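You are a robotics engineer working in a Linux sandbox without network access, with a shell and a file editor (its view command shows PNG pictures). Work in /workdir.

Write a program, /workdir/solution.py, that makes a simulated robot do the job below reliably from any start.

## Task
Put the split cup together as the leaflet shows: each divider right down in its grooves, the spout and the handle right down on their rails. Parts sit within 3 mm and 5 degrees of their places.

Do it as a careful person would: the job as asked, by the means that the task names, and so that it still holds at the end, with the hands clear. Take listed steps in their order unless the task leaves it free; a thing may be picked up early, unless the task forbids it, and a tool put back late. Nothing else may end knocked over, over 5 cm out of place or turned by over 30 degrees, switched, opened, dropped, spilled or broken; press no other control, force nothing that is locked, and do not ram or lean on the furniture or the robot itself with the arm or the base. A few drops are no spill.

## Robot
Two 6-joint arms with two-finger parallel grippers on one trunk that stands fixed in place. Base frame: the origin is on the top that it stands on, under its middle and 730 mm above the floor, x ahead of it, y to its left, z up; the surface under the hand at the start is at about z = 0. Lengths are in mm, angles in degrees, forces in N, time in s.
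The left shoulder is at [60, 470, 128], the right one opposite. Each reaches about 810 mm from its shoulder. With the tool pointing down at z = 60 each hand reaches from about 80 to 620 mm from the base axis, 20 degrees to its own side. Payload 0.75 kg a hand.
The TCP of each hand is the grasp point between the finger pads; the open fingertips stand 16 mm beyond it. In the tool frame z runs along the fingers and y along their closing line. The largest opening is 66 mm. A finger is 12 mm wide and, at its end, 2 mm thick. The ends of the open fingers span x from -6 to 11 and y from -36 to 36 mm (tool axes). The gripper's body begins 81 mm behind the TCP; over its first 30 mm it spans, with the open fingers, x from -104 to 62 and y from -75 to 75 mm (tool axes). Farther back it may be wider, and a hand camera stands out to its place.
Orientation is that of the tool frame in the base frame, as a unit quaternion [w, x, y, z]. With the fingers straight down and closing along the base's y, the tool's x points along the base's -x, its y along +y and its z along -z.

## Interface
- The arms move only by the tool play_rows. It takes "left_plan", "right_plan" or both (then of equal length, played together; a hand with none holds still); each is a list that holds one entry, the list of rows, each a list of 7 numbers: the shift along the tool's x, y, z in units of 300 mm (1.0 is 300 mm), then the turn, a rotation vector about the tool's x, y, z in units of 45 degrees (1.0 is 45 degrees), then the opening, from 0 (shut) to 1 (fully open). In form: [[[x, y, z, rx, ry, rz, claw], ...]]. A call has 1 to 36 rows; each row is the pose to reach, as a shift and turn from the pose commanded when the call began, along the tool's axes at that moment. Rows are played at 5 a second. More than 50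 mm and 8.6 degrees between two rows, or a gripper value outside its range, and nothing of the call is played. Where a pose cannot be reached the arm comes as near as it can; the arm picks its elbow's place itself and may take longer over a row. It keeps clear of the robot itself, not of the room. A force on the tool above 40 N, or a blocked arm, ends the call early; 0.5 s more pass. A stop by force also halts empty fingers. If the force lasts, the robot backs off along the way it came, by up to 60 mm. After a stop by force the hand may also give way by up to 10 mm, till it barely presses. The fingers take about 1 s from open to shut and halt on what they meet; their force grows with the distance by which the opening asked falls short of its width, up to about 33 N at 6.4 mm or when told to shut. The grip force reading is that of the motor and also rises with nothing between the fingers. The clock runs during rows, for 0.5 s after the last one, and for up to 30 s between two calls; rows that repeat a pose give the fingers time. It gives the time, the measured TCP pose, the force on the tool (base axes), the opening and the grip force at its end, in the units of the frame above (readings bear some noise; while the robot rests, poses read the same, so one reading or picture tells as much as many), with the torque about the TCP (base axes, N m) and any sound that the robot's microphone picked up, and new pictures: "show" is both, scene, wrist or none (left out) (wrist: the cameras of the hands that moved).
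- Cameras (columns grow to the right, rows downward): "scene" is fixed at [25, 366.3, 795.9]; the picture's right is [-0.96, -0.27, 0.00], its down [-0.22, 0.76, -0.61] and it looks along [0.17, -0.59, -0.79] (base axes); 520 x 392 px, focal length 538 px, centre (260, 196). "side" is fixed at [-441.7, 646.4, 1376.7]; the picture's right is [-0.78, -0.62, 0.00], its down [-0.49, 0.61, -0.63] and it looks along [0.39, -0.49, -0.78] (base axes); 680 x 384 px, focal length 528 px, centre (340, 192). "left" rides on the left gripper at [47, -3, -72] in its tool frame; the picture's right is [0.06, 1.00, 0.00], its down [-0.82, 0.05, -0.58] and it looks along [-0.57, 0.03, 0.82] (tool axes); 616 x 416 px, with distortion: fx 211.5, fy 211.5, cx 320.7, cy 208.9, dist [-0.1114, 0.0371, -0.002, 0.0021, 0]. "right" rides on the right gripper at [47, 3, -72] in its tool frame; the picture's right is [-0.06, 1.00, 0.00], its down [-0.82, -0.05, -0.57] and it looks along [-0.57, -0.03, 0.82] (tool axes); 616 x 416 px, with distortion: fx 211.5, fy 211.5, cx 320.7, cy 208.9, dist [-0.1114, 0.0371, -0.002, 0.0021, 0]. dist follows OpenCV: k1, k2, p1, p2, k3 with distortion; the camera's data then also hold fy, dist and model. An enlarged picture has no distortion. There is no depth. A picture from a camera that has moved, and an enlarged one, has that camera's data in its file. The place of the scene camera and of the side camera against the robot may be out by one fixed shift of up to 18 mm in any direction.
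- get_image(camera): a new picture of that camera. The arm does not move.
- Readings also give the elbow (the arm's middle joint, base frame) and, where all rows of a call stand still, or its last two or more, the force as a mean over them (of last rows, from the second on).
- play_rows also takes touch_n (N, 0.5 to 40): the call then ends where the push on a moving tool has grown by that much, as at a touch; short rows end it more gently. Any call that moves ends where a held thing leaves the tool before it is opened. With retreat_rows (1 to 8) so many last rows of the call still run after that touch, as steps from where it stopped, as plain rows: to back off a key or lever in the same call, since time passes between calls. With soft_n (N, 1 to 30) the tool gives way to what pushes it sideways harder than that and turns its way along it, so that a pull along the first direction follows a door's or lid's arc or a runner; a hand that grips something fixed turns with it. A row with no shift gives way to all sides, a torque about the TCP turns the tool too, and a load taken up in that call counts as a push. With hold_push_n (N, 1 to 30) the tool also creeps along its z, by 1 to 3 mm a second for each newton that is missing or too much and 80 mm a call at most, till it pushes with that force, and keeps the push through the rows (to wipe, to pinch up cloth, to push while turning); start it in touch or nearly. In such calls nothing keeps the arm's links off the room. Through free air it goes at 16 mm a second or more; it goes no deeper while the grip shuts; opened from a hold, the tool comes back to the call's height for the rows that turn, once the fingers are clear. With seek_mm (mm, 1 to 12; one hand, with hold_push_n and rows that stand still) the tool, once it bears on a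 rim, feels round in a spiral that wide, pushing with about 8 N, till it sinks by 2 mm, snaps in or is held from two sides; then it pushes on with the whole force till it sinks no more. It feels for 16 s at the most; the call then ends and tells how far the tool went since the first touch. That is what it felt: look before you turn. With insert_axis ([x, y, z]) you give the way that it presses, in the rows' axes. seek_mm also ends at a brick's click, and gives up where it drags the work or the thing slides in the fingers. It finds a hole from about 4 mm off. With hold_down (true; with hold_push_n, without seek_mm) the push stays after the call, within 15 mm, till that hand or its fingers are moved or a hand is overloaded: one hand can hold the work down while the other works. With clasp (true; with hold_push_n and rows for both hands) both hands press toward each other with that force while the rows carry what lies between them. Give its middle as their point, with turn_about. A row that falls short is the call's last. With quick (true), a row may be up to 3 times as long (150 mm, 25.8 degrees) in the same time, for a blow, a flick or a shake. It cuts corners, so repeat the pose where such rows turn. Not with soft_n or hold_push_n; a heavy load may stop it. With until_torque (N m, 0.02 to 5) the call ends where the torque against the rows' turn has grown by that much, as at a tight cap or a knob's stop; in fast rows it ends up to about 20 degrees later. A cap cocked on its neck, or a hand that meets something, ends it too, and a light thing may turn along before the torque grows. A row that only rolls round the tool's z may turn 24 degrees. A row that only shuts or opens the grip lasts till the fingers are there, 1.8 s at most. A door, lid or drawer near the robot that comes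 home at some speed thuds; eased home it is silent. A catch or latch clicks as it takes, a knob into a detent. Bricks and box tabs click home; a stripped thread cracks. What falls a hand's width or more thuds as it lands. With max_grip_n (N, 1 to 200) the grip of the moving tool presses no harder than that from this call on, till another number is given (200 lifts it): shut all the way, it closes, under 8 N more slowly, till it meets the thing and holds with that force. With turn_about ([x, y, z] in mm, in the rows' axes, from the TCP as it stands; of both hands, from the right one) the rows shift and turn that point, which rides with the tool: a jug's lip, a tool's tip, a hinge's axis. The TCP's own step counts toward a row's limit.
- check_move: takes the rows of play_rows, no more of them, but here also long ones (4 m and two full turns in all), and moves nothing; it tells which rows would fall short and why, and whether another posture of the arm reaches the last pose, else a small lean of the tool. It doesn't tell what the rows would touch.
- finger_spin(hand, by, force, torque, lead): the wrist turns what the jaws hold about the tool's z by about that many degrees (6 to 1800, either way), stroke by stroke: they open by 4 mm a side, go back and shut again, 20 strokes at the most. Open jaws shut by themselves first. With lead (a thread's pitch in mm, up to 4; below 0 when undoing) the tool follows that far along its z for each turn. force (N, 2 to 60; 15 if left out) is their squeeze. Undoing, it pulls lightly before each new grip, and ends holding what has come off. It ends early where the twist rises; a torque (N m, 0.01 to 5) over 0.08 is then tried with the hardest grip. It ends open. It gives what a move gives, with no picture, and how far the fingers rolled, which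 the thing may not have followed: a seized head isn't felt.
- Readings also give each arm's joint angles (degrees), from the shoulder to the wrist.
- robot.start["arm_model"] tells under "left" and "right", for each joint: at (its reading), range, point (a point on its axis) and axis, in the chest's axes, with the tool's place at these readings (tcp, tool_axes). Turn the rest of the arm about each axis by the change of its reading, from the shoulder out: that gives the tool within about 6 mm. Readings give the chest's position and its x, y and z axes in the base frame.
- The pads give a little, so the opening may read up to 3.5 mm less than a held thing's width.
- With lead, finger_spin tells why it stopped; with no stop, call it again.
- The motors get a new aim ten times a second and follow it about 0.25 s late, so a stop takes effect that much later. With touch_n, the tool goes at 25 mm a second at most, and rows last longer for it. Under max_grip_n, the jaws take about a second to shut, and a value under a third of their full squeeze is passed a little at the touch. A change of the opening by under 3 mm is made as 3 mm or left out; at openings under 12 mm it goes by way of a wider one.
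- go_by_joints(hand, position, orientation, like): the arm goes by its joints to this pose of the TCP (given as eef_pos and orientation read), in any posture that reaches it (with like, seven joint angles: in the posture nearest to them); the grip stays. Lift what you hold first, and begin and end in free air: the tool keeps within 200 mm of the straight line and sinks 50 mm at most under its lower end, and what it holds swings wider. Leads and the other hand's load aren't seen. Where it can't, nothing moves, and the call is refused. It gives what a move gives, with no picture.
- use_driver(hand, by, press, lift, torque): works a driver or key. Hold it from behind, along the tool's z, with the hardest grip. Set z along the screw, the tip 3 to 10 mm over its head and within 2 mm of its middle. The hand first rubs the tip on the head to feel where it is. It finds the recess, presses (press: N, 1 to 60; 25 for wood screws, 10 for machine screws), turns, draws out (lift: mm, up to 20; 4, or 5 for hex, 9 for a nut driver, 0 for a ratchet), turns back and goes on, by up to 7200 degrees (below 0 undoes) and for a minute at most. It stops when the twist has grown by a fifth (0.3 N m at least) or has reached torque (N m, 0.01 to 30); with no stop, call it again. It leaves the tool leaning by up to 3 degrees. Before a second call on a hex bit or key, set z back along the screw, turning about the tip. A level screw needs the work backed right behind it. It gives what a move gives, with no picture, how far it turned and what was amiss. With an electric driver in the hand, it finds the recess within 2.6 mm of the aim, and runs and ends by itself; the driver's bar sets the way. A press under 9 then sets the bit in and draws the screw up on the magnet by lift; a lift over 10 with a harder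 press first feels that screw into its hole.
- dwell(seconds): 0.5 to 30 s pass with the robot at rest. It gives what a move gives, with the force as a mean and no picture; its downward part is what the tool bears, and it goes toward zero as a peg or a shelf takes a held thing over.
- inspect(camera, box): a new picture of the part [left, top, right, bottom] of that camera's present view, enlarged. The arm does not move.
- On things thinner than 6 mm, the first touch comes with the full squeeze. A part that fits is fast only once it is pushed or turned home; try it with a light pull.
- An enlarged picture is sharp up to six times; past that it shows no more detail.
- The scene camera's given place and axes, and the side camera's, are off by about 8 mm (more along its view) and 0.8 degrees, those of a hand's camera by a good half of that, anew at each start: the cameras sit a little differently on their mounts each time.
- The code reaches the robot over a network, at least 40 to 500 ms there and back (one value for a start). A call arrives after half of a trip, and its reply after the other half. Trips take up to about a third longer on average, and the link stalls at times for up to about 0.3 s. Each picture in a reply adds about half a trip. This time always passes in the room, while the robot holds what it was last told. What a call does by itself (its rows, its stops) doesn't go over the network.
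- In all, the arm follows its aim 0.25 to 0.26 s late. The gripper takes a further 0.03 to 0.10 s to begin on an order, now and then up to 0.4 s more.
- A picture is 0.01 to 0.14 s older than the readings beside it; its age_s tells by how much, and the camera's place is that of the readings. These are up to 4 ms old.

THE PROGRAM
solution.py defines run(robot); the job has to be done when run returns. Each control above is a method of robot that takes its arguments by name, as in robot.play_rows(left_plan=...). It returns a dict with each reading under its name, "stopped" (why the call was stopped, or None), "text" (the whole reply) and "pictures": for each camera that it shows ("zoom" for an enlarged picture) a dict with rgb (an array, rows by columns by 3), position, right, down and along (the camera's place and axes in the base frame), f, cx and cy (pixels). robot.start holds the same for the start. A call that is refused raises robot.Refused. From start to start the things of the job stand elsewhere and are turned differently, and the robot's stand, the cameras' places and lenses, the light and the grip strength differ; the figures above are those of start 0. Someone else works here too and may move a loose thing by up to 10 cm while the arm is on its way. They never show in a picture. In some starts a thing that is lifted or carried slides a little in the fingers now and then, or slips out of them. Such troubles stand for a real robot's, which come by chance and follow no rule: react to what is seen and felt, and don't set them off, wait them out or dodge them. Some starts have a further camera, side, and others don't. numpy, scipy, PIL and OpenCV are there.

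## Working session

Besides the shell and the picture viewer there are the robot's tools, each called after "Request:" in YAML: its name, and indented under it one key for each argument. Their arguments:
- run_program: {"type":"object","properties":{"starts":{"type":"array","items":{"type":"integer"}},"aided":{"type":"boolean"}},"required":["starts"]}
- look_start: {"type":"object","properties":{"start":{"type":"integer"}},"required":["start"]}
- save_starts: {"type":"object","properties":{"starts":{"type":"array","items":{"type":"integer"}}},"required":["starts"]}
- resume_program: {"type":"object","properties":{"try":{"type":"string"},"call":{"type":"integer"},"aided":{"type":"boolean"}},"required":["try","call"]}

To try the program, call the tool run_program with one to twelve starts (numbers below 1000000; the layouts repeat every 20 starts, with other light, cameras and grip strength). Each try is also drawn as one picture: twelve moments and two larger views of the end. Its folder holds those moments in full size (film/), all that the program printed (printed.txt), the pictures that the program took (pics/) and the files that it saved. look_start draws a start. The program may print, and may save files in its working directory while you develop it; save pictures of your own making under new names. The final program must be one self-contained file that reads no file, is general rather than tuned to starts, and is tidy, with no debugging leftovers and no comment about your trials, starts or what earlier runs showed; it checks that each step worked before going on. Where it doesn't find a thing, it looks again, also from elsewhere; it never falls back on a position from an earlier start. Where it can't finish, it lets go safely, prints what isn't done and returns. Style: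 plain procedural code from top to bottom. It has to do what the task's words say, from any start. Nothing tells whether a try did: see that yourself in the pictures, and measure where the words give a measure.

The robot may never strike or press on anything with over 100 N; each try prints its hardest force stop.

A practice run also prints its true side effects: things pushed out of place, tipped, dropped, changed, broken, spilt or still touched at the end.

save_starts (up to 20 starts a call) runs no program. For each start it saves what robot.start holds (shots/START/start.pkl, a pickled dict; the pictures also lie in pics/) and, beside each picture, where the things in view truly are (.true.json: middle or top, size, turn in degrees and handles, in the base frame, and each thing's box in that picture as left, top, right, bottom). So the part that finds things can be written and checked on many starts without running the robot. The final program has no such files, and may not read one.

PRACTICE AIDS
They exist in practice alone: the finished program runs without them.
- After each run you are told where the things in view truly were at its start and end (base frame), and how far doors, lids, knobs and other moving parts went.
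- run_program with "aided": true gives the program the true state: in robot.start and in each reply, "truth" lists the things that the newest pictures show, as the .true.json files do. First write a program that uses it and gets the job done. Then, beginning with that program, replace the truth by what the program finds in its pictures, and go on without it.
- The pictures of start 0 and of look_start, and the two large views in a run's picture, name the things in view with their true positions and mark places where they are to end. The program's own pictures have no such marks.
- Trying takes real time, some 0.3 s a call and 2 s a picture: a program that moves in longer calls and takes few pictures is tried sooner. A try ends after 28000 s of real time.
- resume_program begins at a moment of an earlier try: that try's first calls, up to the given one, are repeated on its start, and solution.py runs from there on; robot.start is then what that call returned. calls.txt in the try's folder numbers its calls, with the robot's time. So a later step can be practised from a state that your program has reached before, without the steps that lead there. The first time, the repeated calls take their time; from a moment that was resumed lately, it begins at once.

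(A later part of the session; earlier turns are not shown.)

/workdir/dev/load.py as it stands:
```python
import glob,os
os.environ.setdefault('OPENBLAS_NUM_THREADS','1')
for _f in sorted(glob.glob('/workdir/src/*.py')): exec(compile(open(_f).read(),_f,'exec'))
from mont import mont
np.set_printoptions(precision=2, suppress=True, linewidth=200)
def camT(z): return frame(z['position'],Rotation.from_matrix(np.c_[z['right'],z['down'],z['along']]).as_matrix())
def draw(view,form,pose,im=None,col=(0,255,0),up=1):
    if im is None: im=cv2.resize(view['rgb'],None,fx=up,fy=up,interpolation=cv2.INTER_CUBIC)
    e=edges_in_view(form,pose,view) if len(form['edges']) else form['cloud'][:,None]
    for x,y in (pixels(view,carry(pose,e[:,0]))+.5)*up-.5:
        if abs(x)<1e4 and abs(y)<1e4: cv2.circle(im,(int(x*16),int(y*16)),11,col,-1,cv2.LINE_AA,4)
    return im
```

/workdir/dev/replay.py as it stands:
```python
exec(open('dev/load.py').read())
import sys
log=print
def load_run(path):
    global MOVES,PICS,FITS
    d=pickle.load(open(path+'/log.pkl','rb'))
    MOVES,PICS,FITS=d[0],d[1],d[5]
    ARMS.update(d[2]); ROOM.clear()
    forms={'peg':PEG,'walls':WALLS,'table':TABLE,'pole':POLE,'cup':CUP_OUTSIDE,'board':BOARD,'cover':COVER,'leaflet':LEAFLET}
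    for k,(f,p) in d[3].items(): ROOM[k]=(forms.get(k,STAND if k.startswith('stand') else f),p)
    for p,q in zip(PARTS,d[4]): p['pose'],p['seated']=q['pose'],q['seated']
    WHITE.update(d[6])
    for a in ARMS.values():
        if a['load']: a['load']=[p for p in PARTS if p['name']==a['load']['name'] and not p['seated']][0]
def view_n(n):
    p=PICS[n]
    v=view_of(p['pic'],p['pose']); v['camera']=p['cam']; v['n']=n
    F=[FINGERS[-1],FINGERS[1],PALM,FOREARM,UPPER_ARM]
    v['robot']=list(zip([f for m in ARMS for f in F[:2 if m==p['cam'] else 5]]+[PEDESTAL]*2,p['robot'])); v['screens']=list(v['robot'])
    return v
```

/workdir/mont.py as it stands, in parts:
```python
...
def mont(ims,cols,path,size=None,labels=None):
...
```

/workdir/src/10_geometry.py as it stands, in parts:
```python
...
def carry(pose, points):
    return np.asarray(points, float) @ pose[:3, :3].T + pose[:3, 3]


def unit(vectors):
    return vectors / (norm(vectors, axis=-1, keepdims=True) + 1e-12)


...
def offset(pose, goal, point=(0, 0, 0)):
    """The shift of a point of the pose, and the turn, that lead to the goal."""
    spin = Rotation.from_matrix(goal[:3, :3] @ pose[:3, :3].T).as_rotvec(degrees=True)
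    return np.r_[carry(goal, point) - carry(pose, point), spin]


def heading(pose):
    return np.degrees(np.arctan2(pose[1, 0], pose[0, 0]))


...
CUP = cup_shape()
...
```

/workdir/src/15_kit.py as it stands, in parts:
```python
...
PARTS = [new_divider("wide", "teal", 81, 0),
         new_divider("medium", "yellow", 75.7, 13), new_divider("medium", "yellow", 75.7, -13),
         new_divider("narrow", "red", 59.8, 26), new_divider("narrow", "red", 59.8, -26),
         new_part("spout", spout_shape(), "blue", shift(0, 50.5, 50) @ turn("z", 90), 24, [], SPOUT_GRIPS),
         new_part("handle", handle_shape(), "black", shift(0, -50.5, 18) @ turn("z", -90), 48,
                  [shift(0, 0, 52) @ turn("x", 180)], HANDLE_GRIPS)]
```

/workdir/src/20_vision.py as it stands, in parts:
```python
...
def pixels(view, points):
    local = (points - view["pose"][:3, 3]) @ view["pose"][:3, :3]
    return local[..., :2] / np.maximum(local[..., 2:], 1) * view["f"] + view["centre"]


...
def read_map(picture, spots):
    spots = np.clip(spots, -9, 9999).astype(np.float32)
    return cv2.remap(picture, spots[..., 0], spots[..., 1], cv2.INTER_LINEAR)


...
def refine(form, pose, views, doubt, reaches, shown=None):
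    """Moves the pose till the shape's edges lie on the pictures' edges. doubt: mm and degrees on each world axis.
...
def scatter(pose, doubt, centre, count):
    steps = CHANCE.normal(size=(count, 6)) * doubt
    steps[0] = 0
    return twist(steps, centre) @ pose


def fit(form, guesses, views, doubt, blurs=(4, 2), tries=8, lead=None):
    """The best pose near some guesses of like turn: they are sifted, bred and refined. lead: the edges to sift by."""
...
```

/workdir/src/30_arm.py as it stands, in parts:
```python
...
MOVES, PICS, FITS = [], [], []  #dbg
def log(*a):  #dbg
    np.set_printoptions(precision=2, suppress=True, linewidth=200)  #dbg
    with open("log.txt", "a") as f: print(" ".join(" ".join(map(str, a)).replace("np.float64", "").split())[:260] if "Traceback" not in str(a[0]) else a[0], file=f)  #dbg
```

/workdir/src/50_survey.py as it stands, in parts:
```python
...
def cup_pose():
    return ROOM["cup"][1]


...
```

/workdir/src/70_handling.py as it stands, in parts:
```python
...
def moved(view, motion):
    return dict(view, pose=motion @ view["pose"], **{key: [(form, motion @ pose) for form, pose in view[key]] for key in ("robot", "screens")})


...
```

```bash
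cd /workdir && cat > t.py <<'E'
exec(open('dev/replay.py').read())
load_run('runs/013_start10')
H=PARTS[6]['form']
ims=[]
for name,ns,poses,share in FITS:
    if name=='handle' and ns[0] in (95,97,98,100):
        for n,p in zip(ns,poses):
            v=view_n(n)
            g=(255*(v['rgb']/255.)**0.55).astype(np.uint8); v2=dict(v,rgb=g)
            ims.append(draw(v2,H,v['pose']@p))
            t=[x for x in PICS[n]['truth'] or [] if 'handle' in x['name']] if PICS[n]['truth'] else None
            print(n,carry(v['pose']@p,H['middle']),t and t[0].get('middle'), v['rgb'].shape)
mont(ims,3,'v/h1.png')
E
python t.py 2>&1 | tail
```

```text
95 [ 323.38 -172.51  159.44] None (417, 616, 3)
96 [ 324.35 -172.25  159.9 ] None (417, 616, 3)
97 [ 330.35 -180.4   101.38] None (417, 616, 3)
98 [ 323.96 -167.82  159.29] None (417, 616, 3)
99 [ 323.42 -167.51  159.37] None (417, 616, 3)
100 [ 329.85 -178.42  104.15] None (417, 616, 3)
```

View /workdir/v/h1.png

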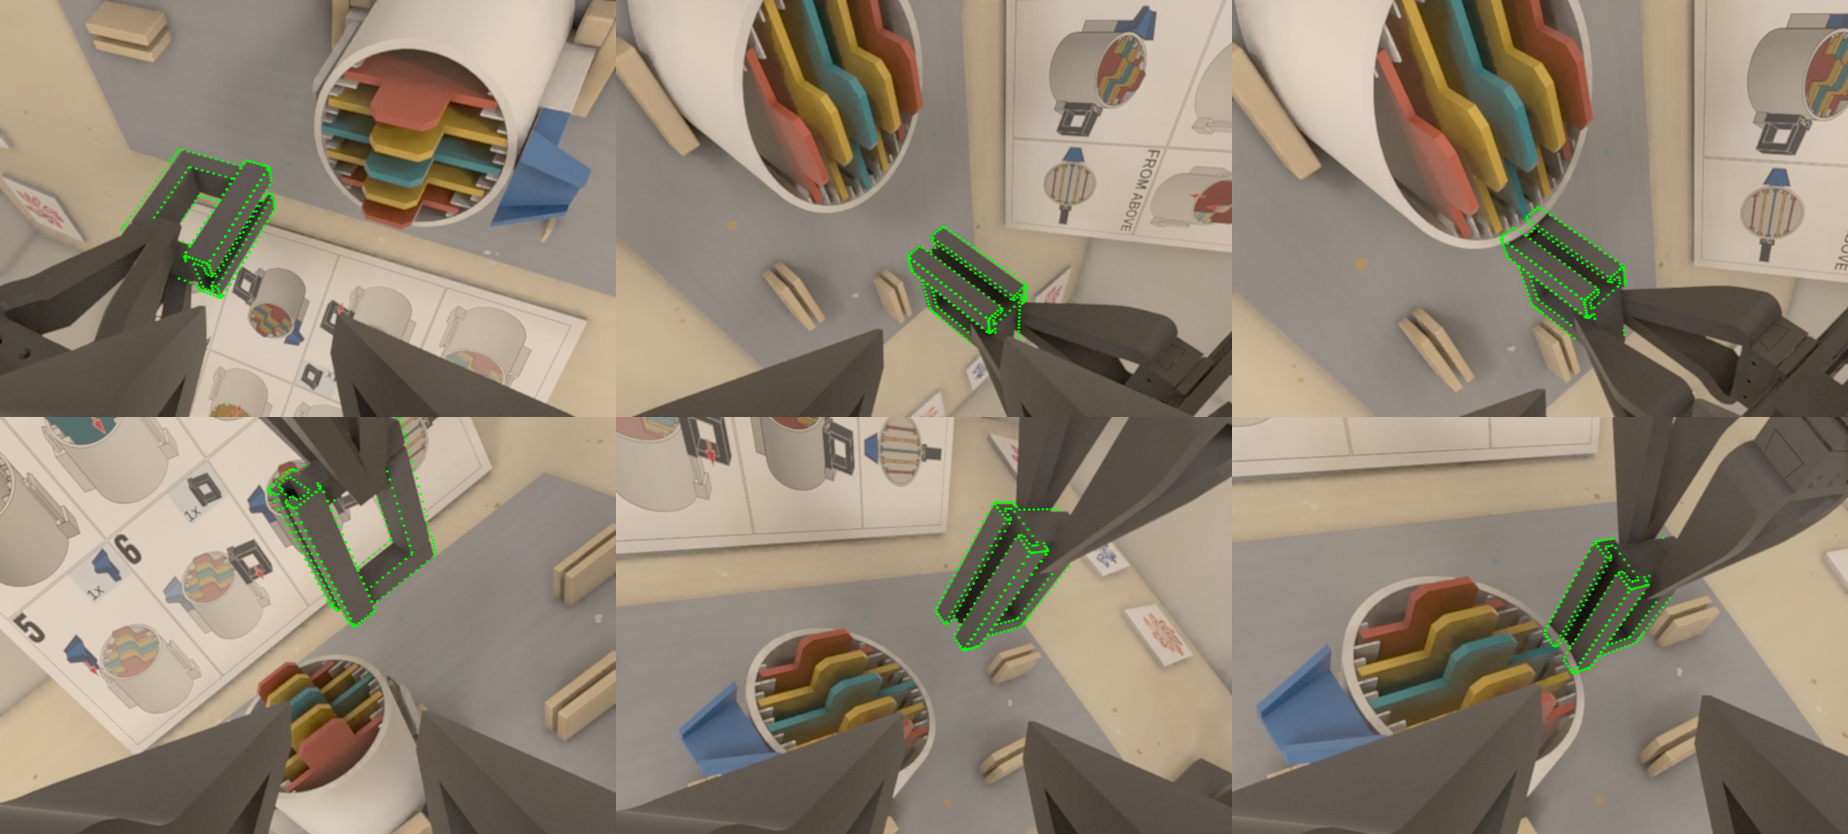

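```bash
cd /workdir && python - <<'E'
import json,glob
for s in range(20):
    seen={}
    for f in glob.glob(f'shots/{s}/pics/*.true.json'):
        d=json.load(open(f))
        for t in (d if isinstance(d,list) else d.get('things',d)):
            seen[t['name']]=t
    if s==0: print(seen['cup handle'])
    print(s,[ (k.split()[-1][:3],v.get('size')) for k,v in sorted(seen.items()) if k in('cup handle','pouring spout','wide divider','split cup')])
E
```

```text
{'name': 'cup handle', 'centre': [321.0, -168.0, 37.0], 'size': [45.0, 23.0, 52.0], 'yaw': 57.0, 'tilt': 0, 'foot_top_z': [11.0, 63.0], 'box': [73, 77, 151, 118]}
0 [('han', [45.0, 23.0, 52.0]), ('spo', [25.0, 37.0, 40.0]), ('cup', [112.0, 88.0, 80.0]), ('div', [81.0, 3.0, 93.0])]
1 [('han', [45.0, 23.0, 52.0]), ('spo', [25.0, 37.0, 40.0]), ('cup', [112.0, 88.0, 80.0]), ('div', [81.0, 3.0, 93.0])]
2 [('han', [45.0, 23.0, 52.0]), ('spo', [25.0, 37.0, 40.0]), ('cup', [112.0, 88.0, 80.0]), ('div', [81.0, 3.0, 93.0])]
3 [('han', [45.0, 23.0, 52.0]), ('spo', [25.0, 37.0, 40.0]), ('cup', [112.0, 88.0, 80.0]), ('div', [81.0, 3.0, 93.0])]
4 [('han', [45.0, 23.0, 52.0]), ('spo', [25.0, 37.0, 40.0]), ('cup', [112.0, 88.0, 80.0]), ('div', [81.0, 3.0, 93.0])]
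5 [('han', [45.0, 23.0, 52.0]), ('spo', [25.0, 37.0, 40.0]), ('cup', [112.0, 88.0, 80.0]), ('div', [81.0, 3.0, 93.0])]
6 [('han', [45.0, 23.0, 52.0]), ('spo', [25.0, 37.0, 40.0]), ('cup', [112.0, 88.0, 80.0]), ('div', [81.0, 3.0, 93.0])]
7 [('han', [45.0, 23.0, 52.0]), ('spo', [25.0, 37.0, 40.0]), ('cup', [112.0, 88.0, 80.0]), ('div', [81.0, 3.0, 93.0])]
8 [('han', [45.0, 23.0, 52.0]), ('spo', [25.0, 37.0, 40.0]), ('cup', [112.0, 88.0, 80.0]), ('div', [81.0, 3.0, 93.0])]
9 [('han', [45.0, 23.0, 52.0]), ('spo', [25.0, 37.0, 40.0]), ('cup', [112.0, 88.0, 80.0]), ('div', [81.0, 3.0, 93.0])]
10 [('han', [45.0, 23.0, 52.0]), ('spo', [25.0, 37.0, 40.0]), ('cup', [112.0, 88.0, 80.0]), ('div', [81.0, 3.0, 93.0])]
11 [('han', [45.0, 23.0, 52.0]), ('spo', [25.0, 37.0, 40.0]), ('cup', [112.0, 88.0, 80.0]), ('div', [81.0, 3.0, 93.0])]
12 [('han', [45.0, 23.0, 52.0]), ('spo', [25.0, 37.0, 40.0]), ('cup', [112.0, 88.0, 80.0]), ('div', [81.0, 3.0, 93.0])]
13 [('han', [45.0, 23.0, 52.0]), ('spo', [25.0, 37.0, 40.0]), ('cup', [112.0, 88.0, 80.0]), ('div', [81.0, 3.0, 93.0])]
14 [('han', [45.0, 23.0, 52.0]), ('spo', [25.0, 37.0, 40.0]), ('cup', [112.0, 88.0, 80.0]), ('div', [81.0, 3.0, 93.0])]
15 [('han', [45.0, 23.0, 52.0]), ('spo', [25.0, 37.0, 40.0]), ('cup', [112.0, 88.0, 80.0]), ('div', [81.0, 3.0, 93.0])]
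16 [('han', [45.0, 23.0, 52.0]), ('spo', [25.0, 37.0, 40.0]), ('cup', [112.0, 88.0, 80.0]), ('div', [81.0, 3.0, 93.0])]
17 [('han', [45.0, 23.0, 52.0]), ('spo', [25.0, 37.0, 40.0]), ('cup', [112.0, 88.0, 80.0]), ('div', [81.0, 3.0, 93.0])]
18 [('han', [45.0, 23.0, 52.0]), ('spo', [25.0, 37.0, 40.0]), ('cup', [112.0, 88.0, 80.0]), ('div', [81.0, 3.0, 93.0])]
19 [('han', [45.0, 23.0, 52.0]), ('spo', [25.0, 37.0, 40.0]), ('cup', [112.0, 88.0, 80.0]), ('div', [81.0, 3.0, 93.0])]
```

```bash
cd /workdir && cat > t.py <<'E'
exec(open('dev/replay.py').read())
log=lambda *a:None
load_run('runs/013_start10')
H=PARTS[6]['form']
print(PICS[95]['truth'] and [x for x in PICS[95]['truth'] if 'handle' in x['name']], PICS[95].keys())
import inspect
def find_edges(view, spots, across, bright, reach):
    steps = np.arange(-reach - 2, reach + 3)
    line = spots[:, None] + steps[:, None] * across[:, None]
    profile = sum(read_map(view["lin"], line + k * across[:, None, ::-1] * [1, -1]) for k in (-2, 0, 2)) / 3
    slope = (profile[:, 2:] - profile[:, :-2]) / 2
    size = np.sqrt((slope ** 2).mean(2))
    tone = sum(read_map(view["tone"], line + k * across[:, None, ::-1] * [1, -1]) for k in (-2, 0, 2)) / 3
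    st = np.sqrt((((tone[:, 2:] - tone[:, :-2]) / 2) ** 2).mean(2))[:,1:-1]
    before, here, after = size[:, :-2], size[:, 1:-1], size[:, 2:]
    peak = (here >= before) & (here > after) & (st > 0.012) & (slope[:, 1:-1].sum(2) * bright[:, None] >= 0)
    distance = steps[2:-2] + peak * 0.5 * (before - after) / np.minimum(before - 2 * here + after, -1e-9)
    best = np.arange(len(spots)), (peak * np.minimum(st, 0.1) ** 0.7 * np.exp(-1.4 * (distance / reach) ** 2)).argmax(1)
    return distance[best], np.minimum(st[best] / 0.05, 1) * peak[best]
for name,ns,poses,share in FITS:
    if name=='handle' and len(ns)==2 and ns[0] in (95,98,101,104):
      print(ns)
      for g in (0,1,1.6,2.2):
        vs=[]
        for n in ns:
            v=view_n(n); v['lin']=v['tone'] if g==0 else cv2.GaussianBlur((v['rgb'].astype(np.float32)/255)**g,(0,0),0.8)
            cp=[f for f in FITS if f[0]=='cup' and f[1]==[n]][0][2][0]
            v['screens']=v['robot']+[(p['form'],p['pose']) for p in PARTS[:6]]+[(H,v['pose']@poses[ns.index(n)])]
            c,sh=refine(CUP,v['pose']@cp,[v],[3,3,2,.5,.5,2],(4,3,3,3))
            c,sh=refine(CUP,c,[v],[3,3,2,.5,.5,2],(3,3,3))
            v=moved(v,cup_pose()@inv(c)); v['screens']=v['robot']; v['sh']=sh
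            vs.append(v)
        p0=vs[0]['pose']@poses[0]
        p2,s2=refine(H,p0,vs,[6]*6,(5,4,3,3,3,3))
        out=[]
        for v in vs:
            p1,s1=refine(H,p2,[v],[60]*6,(6,5,4,3,3,3,3))
            d=offset(p2,p1,H['middle'])[:3]@unit(carry(p2,H['middle'])-v['pose'][:3,3])
            out.append((round(d,1),round(s1,2),round(v['sh'],2)))
        print('  g',g,carry(p2,H['middle']),round(s2,2),str(out).replace('np.float64',''))
E
python t.py 2>&1 | tail -30
```

```text
[{'name': 'cup handle', 'centre': [319.0, -168.0, 158.0], 'size': [45.0, 23.0, 52.0], 'yaw': -90.0, 'tilt': 0, 'foot_top_z': [131.0, 184.0]}] dict_keys(['pic', 'pose', 'cam', 'truth', 'tag', 'robot', 'arms'])
[95, 96]
  g 0 [ 321.19 -171.31  160.07] 0.58 [((9.7), (0.86), (0.8)), ((7.8), (0.87), (0.75))]
  g 1 [ 321.4  -171.33  159.92] 0.59 [((8.7), (0.88), (0.82)), ((7.3), (0.87), (0.74))]
  g 1.6 [ 321.47 -171.4   159.83] 0.57 [((8.0), (0.87), (0.83)), ((6.9), (0.86), (0.75))]
  g 2.2 [ 321.66 -171.62  159.52] 0.58 [((7.2), (0.88), (0.84)), ((6.3), (0.87), (0.75))]
[98, 99]
  g 0 [ 321.34 -167.05  158.48] 0.74 [((4.3), (0.85), (0.83)), ((4.1), (0.88), (0.87))]
  g 1 [ 321.44 -167.04  158.29] 0.78 [((4.0), (0.89), (0.84)), ((3.7), (0.89), (0.86))]
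  g 1.6 [ 321.57 -167.08  158.18] 0.76 [((3.9), (0.86), (0.83)), ((3.4), (0.85), (0.86))]
  g 2.2 [ 321.63 -167.07  158.09] 0.76 [((3.6), (0.85), (0.83)), ((3.1), (0.85), (0.87))]
[101, 102]
  g 0 [ 323.58 -169.37  157.92] 0.7 [((4.6), (0.87), (0.86)), ((1.3), (0.83), (0.9))]
  g 1 [ 323.77 -169.14  158.01] 0.73 [((4.3), (0.85), (0.86)), ((1.3), (0.78), (0.9))]
  g 1.6 [ 323.77 -169.01  158.03] 0.76 [((4.2), (0.84), (0.86)), ((1.1), (0.77), (0.89))]
  g 2.2 [ 323.72 -168.99  158.  ] 0.74 [((3.9), (0.83), (0.88)), ((0.8), (0.78), (0.89))]
[104, 105]
  g 0 [ 324.96 -166.15  157.96] 0.66 [((4.8), (0.84), (0.84)), ((5.0), (0.9), (0.87))]
  g 1 [ 325.12 -166.16  157.86] 0.67 [((4.7), (0.88), (0.84)), ((4.6), (0.89), (0.88))]
  g 1.6 [ 325.24 -166.21  157.71] 0.69 [((4.5), (0.84), (0.84)), ((4.2), (0.85), (0.86))]
  g 2.2 [ 325.26 -166.2   157.66] 0.68 [((4.3), (0.83), (0.83)), ((4.0), (0.85), (0.88))]
```

```bash
cd /workdir && cat > t.py <<'E'
exec(open('dev/replay.py').read())
log=lambda *a:None
import sys
for run in ('013_start10','012_start0','012_start3'):
  load_run('runs/'+run)
  H=PARTS[6]['form']
  print(run,'cup',cup_pose()[:3,3],heading(cup_pose()))
  for name,ns,poses,share in FITS:
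    if name=='handle' :
      for n,p in zip(ns,poses):
        cp=[f for f in FITS if f[0]=='cup' and f[1]==[n]]
        if not cp or not PICS[n]['truth']: continue
        tr={x['name']:x for x in PICS[n]['truth']}
        if 'cup handle' not in tr or 'split cup' not in tr: continue
        cam=cup_pose()@inv(cp[0][2][0])
        v=view_n(n); v=moved(v,cam@inv(v['pose']))
        p1,s1=refine(H,cam@p,[v],[60]*6,(6,5,4,3,3,3,3))
        t=np.array(tr['cup handle']['centre'])-tr['split cup']['centre']+cup_pose()[:3,3]+[0,0,40]
        e=lambda q:(carry(q,H['middle'])-t)
        ray=unit(t-cam[:3,3]); lat=e(p1)-ray*(e(p1)@ray)
        print(n,len(ns),round(share,2),'err',e(cam@p),'single: depth',round(e(p1)@ray,1),'lat',lat,round(s1,2),'dist',round(norm(t-cam[:3,3])),'ray',ray, 'f',round(v['f']))
E
python t.py 2>&1 | cut -c1-170| head -60
```

```text
013_start10 cup [ 325.79 -105.26   11.  ] -0.7278646128478594
95 2 0.62 err [-1.36  1.43  1.46] single: depth 5.9 lat [ 0.35  0.74 -0.27] 0.86 dist 208 ray [ 0.71 -0.52 -0.48] f 438
96 2 0.62 err [-2.14  1.23  1.65] single: depth 4.2 lat [-1.63 -0.3  -0.85] 0.87 dist 213 ray [ 0.38 -0.81 -0.45] f 411
97 1 0.92 err [ 1.71 -4.38 -4.82] single: depth 6.6 lat [-0.6   0.41 -0.83] 0.87 dist 245 ray [ 0.35 -0.72 -0.61] f 502
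98 2 0.72 err [-1.73  0.25  0.81] single: depth 2.6 lat [-0.27  0.09 -0.52] 0.85 dist 199 ray [ 0.82 -0.32 -0.48] f 442
99 2 0.72 err [-1.65  0.66 -0.09] single: depth 3.7 lat [-1.23 -0.01 -0.99] 0.89 dist 208 ray [ 0.38 -0.8  -0.47] f 421
100 1 0.91 err [ 1.75 -3.54 -3.11] single: depth 5.2 lat [-0.01  0.03 -0.04] 0.86 dist 244 ray [ 0.35 -0.71 -0.61] f 541
101 2 0.69 err [ 0.12 -0.13 -0.35] single: depth 4.7 lat [-0.11  0.29 -0.56] 0.86 dist 207 ray [ 0.58 -0.67 -0.46] f 421
102 2 0.69 err [-0.47 -0.95 -0.46] single: depth 3.8 lat [-1.14  0.34 -0.19] 0.83 dist 215 ray [-0.22 -0.93 -0.31] f 410
103 1 0.85 err [-1.81 -3.84 -2.65] single: depth 5.8 lat [-0.87  0.25 -0.09] 0.77 dist 240 ray [-0.19 -0.85 -0.49] f 505
104 2 0.67 err [-1.55  0.1   1.06] single: depth 2.9 lat [ 0.18 -0.01  0.33] 0.84 dist 201 ray [ 0.83 -0.3  -0.48] f 442
105 2 0.67 err [-1.81  0.12  1.07] single: depth 3.7 lat [-1.52 -0.7  -0.11] 0.9 dist 210 ray [ 0.4  -0.79 -0.47] f 421
106 1 0.94 err [ 1.92 -4.13 -3.47] single: depth 5.5 lat [-0.08 -0.06  0.03] 0.87 dist 243 ray [ 0.35 -0.71 -0.62] f 543
012_start0 cup [ 219.65 -102.77   11.  ] -0.1770361367416734
81 2 0.82 err [-0.24  0.43 -0.26] single: depth 4.8 lat [-0.07  0.55 -0.71] 0.9 dist 211 ray [ 0.7  -0.53 -0.48] f 435
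82 2 0.82 err [-0.75  0.37  0.57] single: depth 3.3 lat [-1.05 -0.05  0.13] 0.95 dist 219 ray [-0.01 -0.89 -0.45] f 410
83 1 0.96 err [-1.21 -4.12 -3.33] single: depth 4.9 lat [-1.21  0.13 -0.16] 0.91 dist 247 ray [-0.   -0.79 -0.61] f 517
84 2 0.8 err [-0.47  0.49 -0.18] single: depth 4.7 lat [-0.12  0.65 -0.61] 0.91 dist 203 ray [ 0.64 -0.46 -0.61] f 446
85 2 0.8 err [-0.35  0.02  0.25] single: depth 3.5 lat [-0.41 -0.01 -0.19] 0.89 dist 214 ray [ 0.22 -0.86 -0.46] f 427
86 1 0.9 err [-0.36 -3.33 -2.72] single: depth 4.2 lat [-1.18 -0.15 -0.19] 0.84 dist 246 ray [ 0.2  -0.77 -0.61] f 537
87 2 0.8 err [-0.68 -0.46 -0.1 ] single: depth 4.1 lat [-0.76 -0.22 -0.32] 0.86 dist 213 ray [ 0.41 -0.79 -0.45] f 426
88 2 0.8 err [-0.55  0.07  0.33] single: depth 2.5 lat [-1.02  0.17  0.13] 0.89 dist 217 ray [-0.2  -0.87 -0.45] f 423
89 1 0.89 err [-2.31 -3.69 -2.89] single: depth 5.2 lat [-1.39  0.16  0.21] 0.81 dist 246 ray [-0.18 -0.77 -0.61] f 532
90 2 0.8 err [-0.97  0.17  0.36] single: depth 4.3 lat [-0.31 -0.04 -0.43] 0.88 dist 212 ray [ 0.72 -0.5  -0.48] f 447
91 2 0.8 err [-0.88 -0.35 -0.26] single: depth 3.9 lat [-1.02 -0.02 -0.45] 0.92 dist 214 ray [ 0.22 -0.86 -0.46] f 425
92 1 0.9 err [-0.29 -3.53 -2.94] single: depth 4.8 lat [-1.12 -0.14 -0.16] 0.85 dist 246 ray [ 0.19 -0.77 -0.61] f 527
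96 1 0.9 err [-0.85  2.16 -1.45] single: depth 2.6 lat [-0.88  0.02  0.01] 0.9 dist 172 ray [ 0.01  0.83 -0.56] f 465
97 1 0.93 err [-0.69  1.18 -1.98] single: depth 2.2 lat [-0.71 -0.37 -0.36] 0.93 dist 204 ray [ 0.01  0.69 -0.72] f 591
98 1 0.83 err [-0.19  1.29 -1.57] single: depth 1.9 lat [-0.61  0.03 -0.15] 0.84 dist 174 ray [ 0.21  0.65 -0.73] f 464
99 1 0.93 err [ 0.01  1.85 -2.73] single: depth 3.3 lat [-0.57  0.12 -0.04] 0.93 dist 208 ray [ 0.18  0.53 -0.83] f 586
100 2 0.82 err [-0.34 -0.41 -0.81] single: depth 2.6 lat [-0.38 -0.3  -0.32] 0.96 dist 198 ray [ 0.01  0.72 -0.69] f 537
101 2 0.82 err [-0.34 -0.41 -0.81] single: depth 1.5 lat [-0.4  -0.51 -0.66] 0.86 dist 206 ray [ 0.72  0.27 -0.64] f 520
100 2 0.84 err [-0.34 -0.41 -0.82] single: depth 2.6 lat [-0.38 -0.3  -0.32] 0.96 dist 198 ray [ 0.01  0.72 -0.69] f 537
101 2 0.84 err [-0.34 -0.41 -0.82] single: depth 1.5 lat [-0.4  -0.51 -0.66] 0.86 dist 206 ray [ 0.72  0.27 -0.64] f 520
100 2 0.6 err [-0.34  0.22  0.09] single: depth 2.6 lat [-0.38 -0.3  -0.32] 0.95 dist 198 ray [ 0.01  0.72 -0.69] f 537
101 2 0.6 err [-0.34  0.22  0.09] single: depth 2.1 lat [-0.24 -0.37 -0.42] 0.73 dist 206 ray [ 0.72  0.27 -0.64] f 520
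012_start3 cup [215.77 -50.73  11.  ] -0.09676403439905402
83 2 0.86 err [-0.36 -0.83  0.27] single: depth 4.2 lat [-0.31 -0.48  0.05] 0.96 dist 204 ray [ 0.72 -0.51 -0.47] f 439
84 2 0.86 err [-0.05 -0.02  0.71] single: depth 2.8 lat [-0.24 -0.18  0.33] 0.96 dist 210 ray [-0.34 -0.71 -0.61] f 424
85 1 0.96 err [-1.68 -1.99 -1.84] single: depth 3.2 lat [-0.81 -0.14  0.43] 0.91 dist 243 ray [-0.29 -0.62 -0.73] f 548
86 2 0.81 err [-1.47 -0.3   1.03] single: depth 3.1 lat [-0.32 -0.69  0.39] 0.9 dist 207 ray [ 0.79 -0.54 -0.3 ] f 430
87 2 0.81 err [-1.52  0.41  1.13] single: depth 3.4 lat [-1.11 -0.47 -0.1 ] 0.94 dist 208 ray [ 0.38 -0.8  -0.47] f 417
88 1 0.95 err [ 0.63 -3.71 -2.87] single: depth 4.8 lat [-0.92 -0.46  0.03] 0.87 dist 240 ray [ 0.33 -0.71 -0.62] f 538
89 2 0.86 err [-0.27 -0.73 -0.1 ] single: depth 4.2 lat [-0.32 -0.37 -0.1 ] 0.95 dist 197 ray [ 0.72 -0.5  -0.48] f 431
90 2 0.86 err [-0.45 -0.74  0.39] single: depth 3.3 lat [-0.27 -0.11  0.4 ] 0.94 dist 208 ray [-0.39 -0.79 -0.47] f 411
91 1 0.97 err [-1.43 -2.06 -1.2 ] single: depth 3.0 lat [-0.53 -0.23  0.55] 0.92 dist 240 ray [-0.34 -0.71 -0.62] f 515
92 2 0.88 err [-0.89  0.22 -0.31] single: depth -8.8 lat [-0.88  0.81 -1.19] 0.62 dist 234 ray [ 0.   -0.82 -0.57] f 456
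93 2 0.88 err [-0.89  0.22 -0.31] single: depth 2.3 lat [-0.59 -0.12 -0.55] 0.74 dist 226 ray [ 0.65 -0.48 -0.59] f 479
92 2 0.88 err [-0.88  0.22 -0.29] single: depth -8.5 lat [-0.87  0.79 -1.15] 0.61 dist 234 ray [ 0.   -0.82 -0.57] f 456
93 2 0.88 err [-0.88  0.22 -0.29] single: depth 2.3 lat [-0.58 -0.12 -0.55] 0.74 dist 226 ray [ 0.65 -0.48 -0.59] f 479
92 2 0.88 err [-0.89  0.23 -0.3 ] single: depth -8.5 lat [-0.86  0.79 -1.16] 0.61 dist 234 ray [ 0.   -0.82 -0.57] f 456
93 2 0.88 err [-0.89  0.23 -0.3 ] single: depth 2.3 lat [-0.59 -0.12 -0.55] 0.73 dist 226 ray [ 0.65 -0.48 -0.59] f 479
```

```bash
cd /workdir && awk '/PLAN handle/{f=1} f' runs/013_start8/log.txt | grep -v settled | head -24 | cut -c1-130; echo; awk '/t 1152.2/{f=1} f' runs/013_start10/log.txt | grep -v settled | head -12 | cut -c1-130
```

```text
PLAN handle ('right', 226, 'w', (45.4), 'bite', 7, 'slant', 31, 'open', (63.4), 'arm') t 863.3 cpu 112
fit handle [78] 0.82 filled 40191 0.98
before grasp [-0.15 -0.92 -1.26 0.04 -0.48 -0.16]
grasp miss [-0.53 0.03 -0.22 0.07 -0.01 -0.22] width 43.9 of 45.4 [-4.2 -5.6 1.5]
NEXT right {'cost': (182.15217107592176), 'opening': (41.0), 'letting go': (63.4)} t 916.1
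fit handle [79, 80] 0.57 filled 27035 0.77
blobs 2 iou 0.41 worth 0.38 iou 0.38
blobs 2 iou 0.43 worth 0.38 iou 0.44
NEXT right {'cost': (182.15217107592176), 'opening': (41.0), 'letting go': (63.4)} t 945.5
fit handle [81, 82] 0.62 filled 26905 0.69
in hand 0.62 [-2.47 0.18 4.32 0.8 1.42 0.4 ]
hand over (15.333333333333332, (41.0)) 23.0 63.4
fit handle [83] 0.91 filled 17256 0.26
not where it was 0.0
NEXT right {'cost': (182.20205839975893), 'opening': (41.0), 'letting go': (63.4)} t 986.0
fit handle [84, 85] 0.58 filled 26140 0.72
blobs 2 iou 0.41 worth 0.34 iou 0.29
blobs 2 iou 0.42 worth 0.39 iou 0.42
NEXT right {'cost': (182.20205839975893), 'opening': (41.0), 'letting go': (63.4)} t 1018.6
fit handle [86, 87] 0.6 filled 26760 0.67
in hand 0.6 [ 0.47 0.14 0.01 0. -0.34 -0.27]
hand over (15.333333333333332, (41.0)) 23.0 63.4
fit handle [88] 0.9 filled 17272 0.29
not where it was 0.0

NEXT left {'cost': (86.01663884117), 'opening': (33.8), 'letting go': (41.0)} t 1152.2
fit handle [110, 111] 0.48 filled 29309 0.69
blobs 2 iou 0.41 worth 0.34 iou 0.3
blobs 2 iou 0.48 worth 0.34 iou 0.3
NEXT left {'cost': (86.01663884117), 'opening': (33.8), 'letting go': (41.0)} t 1183.4
fit handle [112, 113] 0.5 filled 32122 0.74
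blobs 2 iou 0.41 worth 0.42 iou 0.57
blobs 2 iou 0.45 worth 0.42 iou 0.57
NEXT left {'cost': (86.01663884117), 'opening': (33.8), 'letting go': (41.0)} t 1217.0
fit handle [114, 115] 0.47 filled 28626 0.8
blobs 2 iou 0.45 worth 0.32 iou 0.53
blobs 2 iou 0.49 worth 0.36 iou 0.51
```

```bash
cd /workdir && cat > t.py <<'E'
exec(open('dev/replay.py').read())
H=PARTS[6]['form']
ims=[]
for run,want in (('013_start8',(79,83)),('013_start10',(110,109))):
  load_run('runs/'+run)
  for name,ns,poses,share in FITS:
    if name=='handle' and ns[0] in want:
        for n,p in zip(ns,poses):
            v=view_n(n)
            g=(255*(v['rgb']/255.)**0.55).astype(np.uint8); v2=dict(v,rgb=g)
            ims.append(draw(v2,H,v['pose']@p))
            t=[x for x in PICS[n]['truth'] or [] if 'handle' in x['name']] if PICS[n]['truth'] else None
            p1,s1=refine(H,v['pose']@p,[v],[20]*6,(8,6,5,4,3,3,3,3))
            print(n,carry(v['pose']@p,H['middle']),t and t[0].get('centre'), round(s1,2),offset(v['pose']@p,p1,H['middle']), v['pose'][:3,3])
  print(cup_pose()[:3,3])
mont(ims,3,'v/h1.png')
E
python t.py 2>&1 | tail
```

```text
79 [209.9   -3.58 231.29] [217.0, -7.0, 231.0] 0.87 [-4.03 -1.72 -1.58 -0.33 -0.76 -0.09] [375.25  89.69 284.7 ]
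80 [209.89  -3.9  231.5 ] [217.0, -8.0, 232.0] 0.9 [ 0.47 -5.38 -0.05 -0.53 -0.6  -0.67] [168.72 174.89 286.14]
83 [210.64  -3.79 228.52] [219.0, -6.0, 230.0] 0.91 [ 0.  0.  0.  0. -0.  0.] [279.96  85.78 325.75]
[264.46 -96.38  11.  ]
109 [208.25  -9.67 227.11] [203.0, -3.0, 227.0] 0.91 [ 0.  0.  0.  0. -0.  0.] [258.29 119.17 311.13]
110 [212.86   0.84 229.42] [206.0, 4.0, 229.0] 0.54 [ 7.74  2.35 -1.08 -1.08 -0.65  2.86] [ 22.05 -49.6  289.45]
111 [213.5    0.75 229.68] [207.0, 4.0, 229.0] 0.78 [-0.01  4.15 -1.74 -2.27 -1.07  0.69] [ 210.08 -196.19  288.02]
[ 325.79 -105.26   11.  ]
```

View /workdir/v/h1.png

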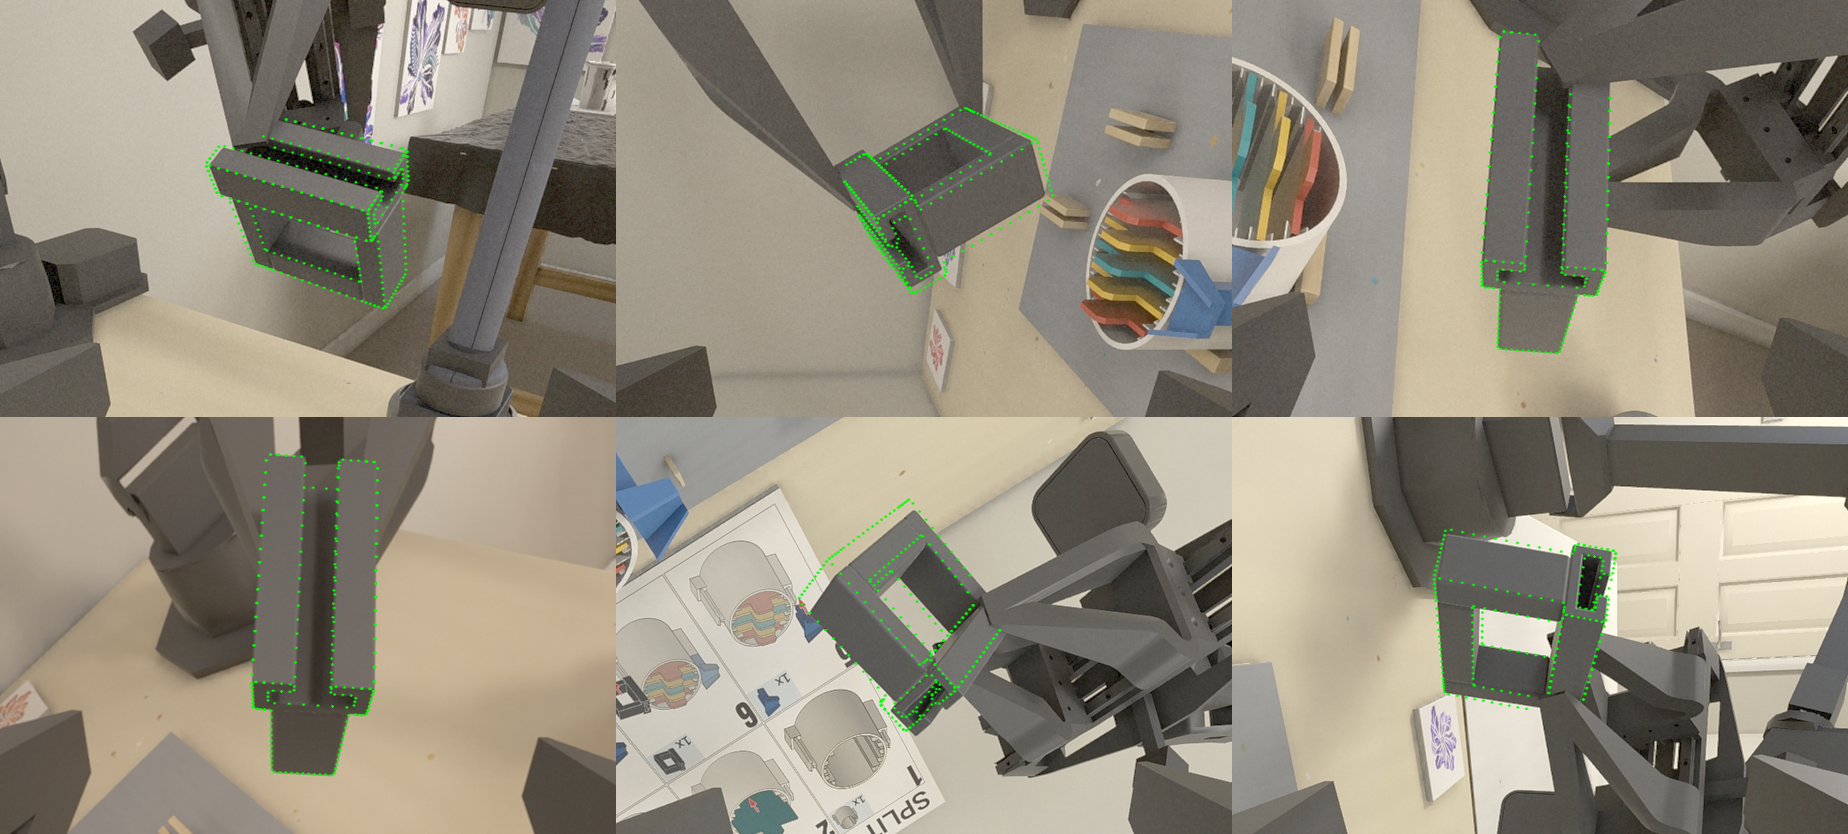

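```bash
cd /workdir && cat > t.py <<'E'
exec(open('dev/replay.py').read())
H=PARTS[6]['form']
ims=[]
for run,want in (('013_start8',(79,80)),('013_start10',(110,111))):
  load_run('runs/'+run)
  for name,ns,poses,share in FITS:
    if name=='handle' and ns[0] in want:
        for n,p in zip(ns,poses):
            v=view_n(n)
            p1,s1=fit(H,scatter(v['pose']@p,[4,4,4,2,2,2],carry(v['pose']@p,H['middle']),3000),[v],[20]*6,blurs=(8,4,2))
            g=(255*np.clip(v['rgb']/110.,0,1)**0.7).astype(np.uint8); v2=dict(v,rgb=g)
            im=draw(v2,H,p1,up=3,col=(255,0,0))
            c=(pixels(v,carry(p1,H['middle']))*3).astype(int)
            ims.append(cv2.getRectSubPix(im,(800,760),(int(c[0]),int(c[1]))))
            print(n,round(s1,2),offset(v['pose']@p,p1,H['middle']), v['f'], norm(v['pose'][:3,3]-carry(p1,H['middle'])))
mont(ims,2,'v/h1.png')
E
python t.py 2>&1 | tail
```

```text
79 0.89 [-3.95 -1.69 -1.51 -0.37 -0.65 -0.08] 588.7 201.73052903345953
80 0.93 [ 0.43 -5.19 -0.02 -0.36 -0.68 -0.51] 588.4 196.38609076471928
110 0.85 [ 4.44  1.9   1.87 -1.53 -0.82  2.7 ] 625.4 210.35038702258583
111 0.78 [-0.01  4.18 -1.76 -2.3  -1.1   0.73] 629.8 209.94270332213065
```

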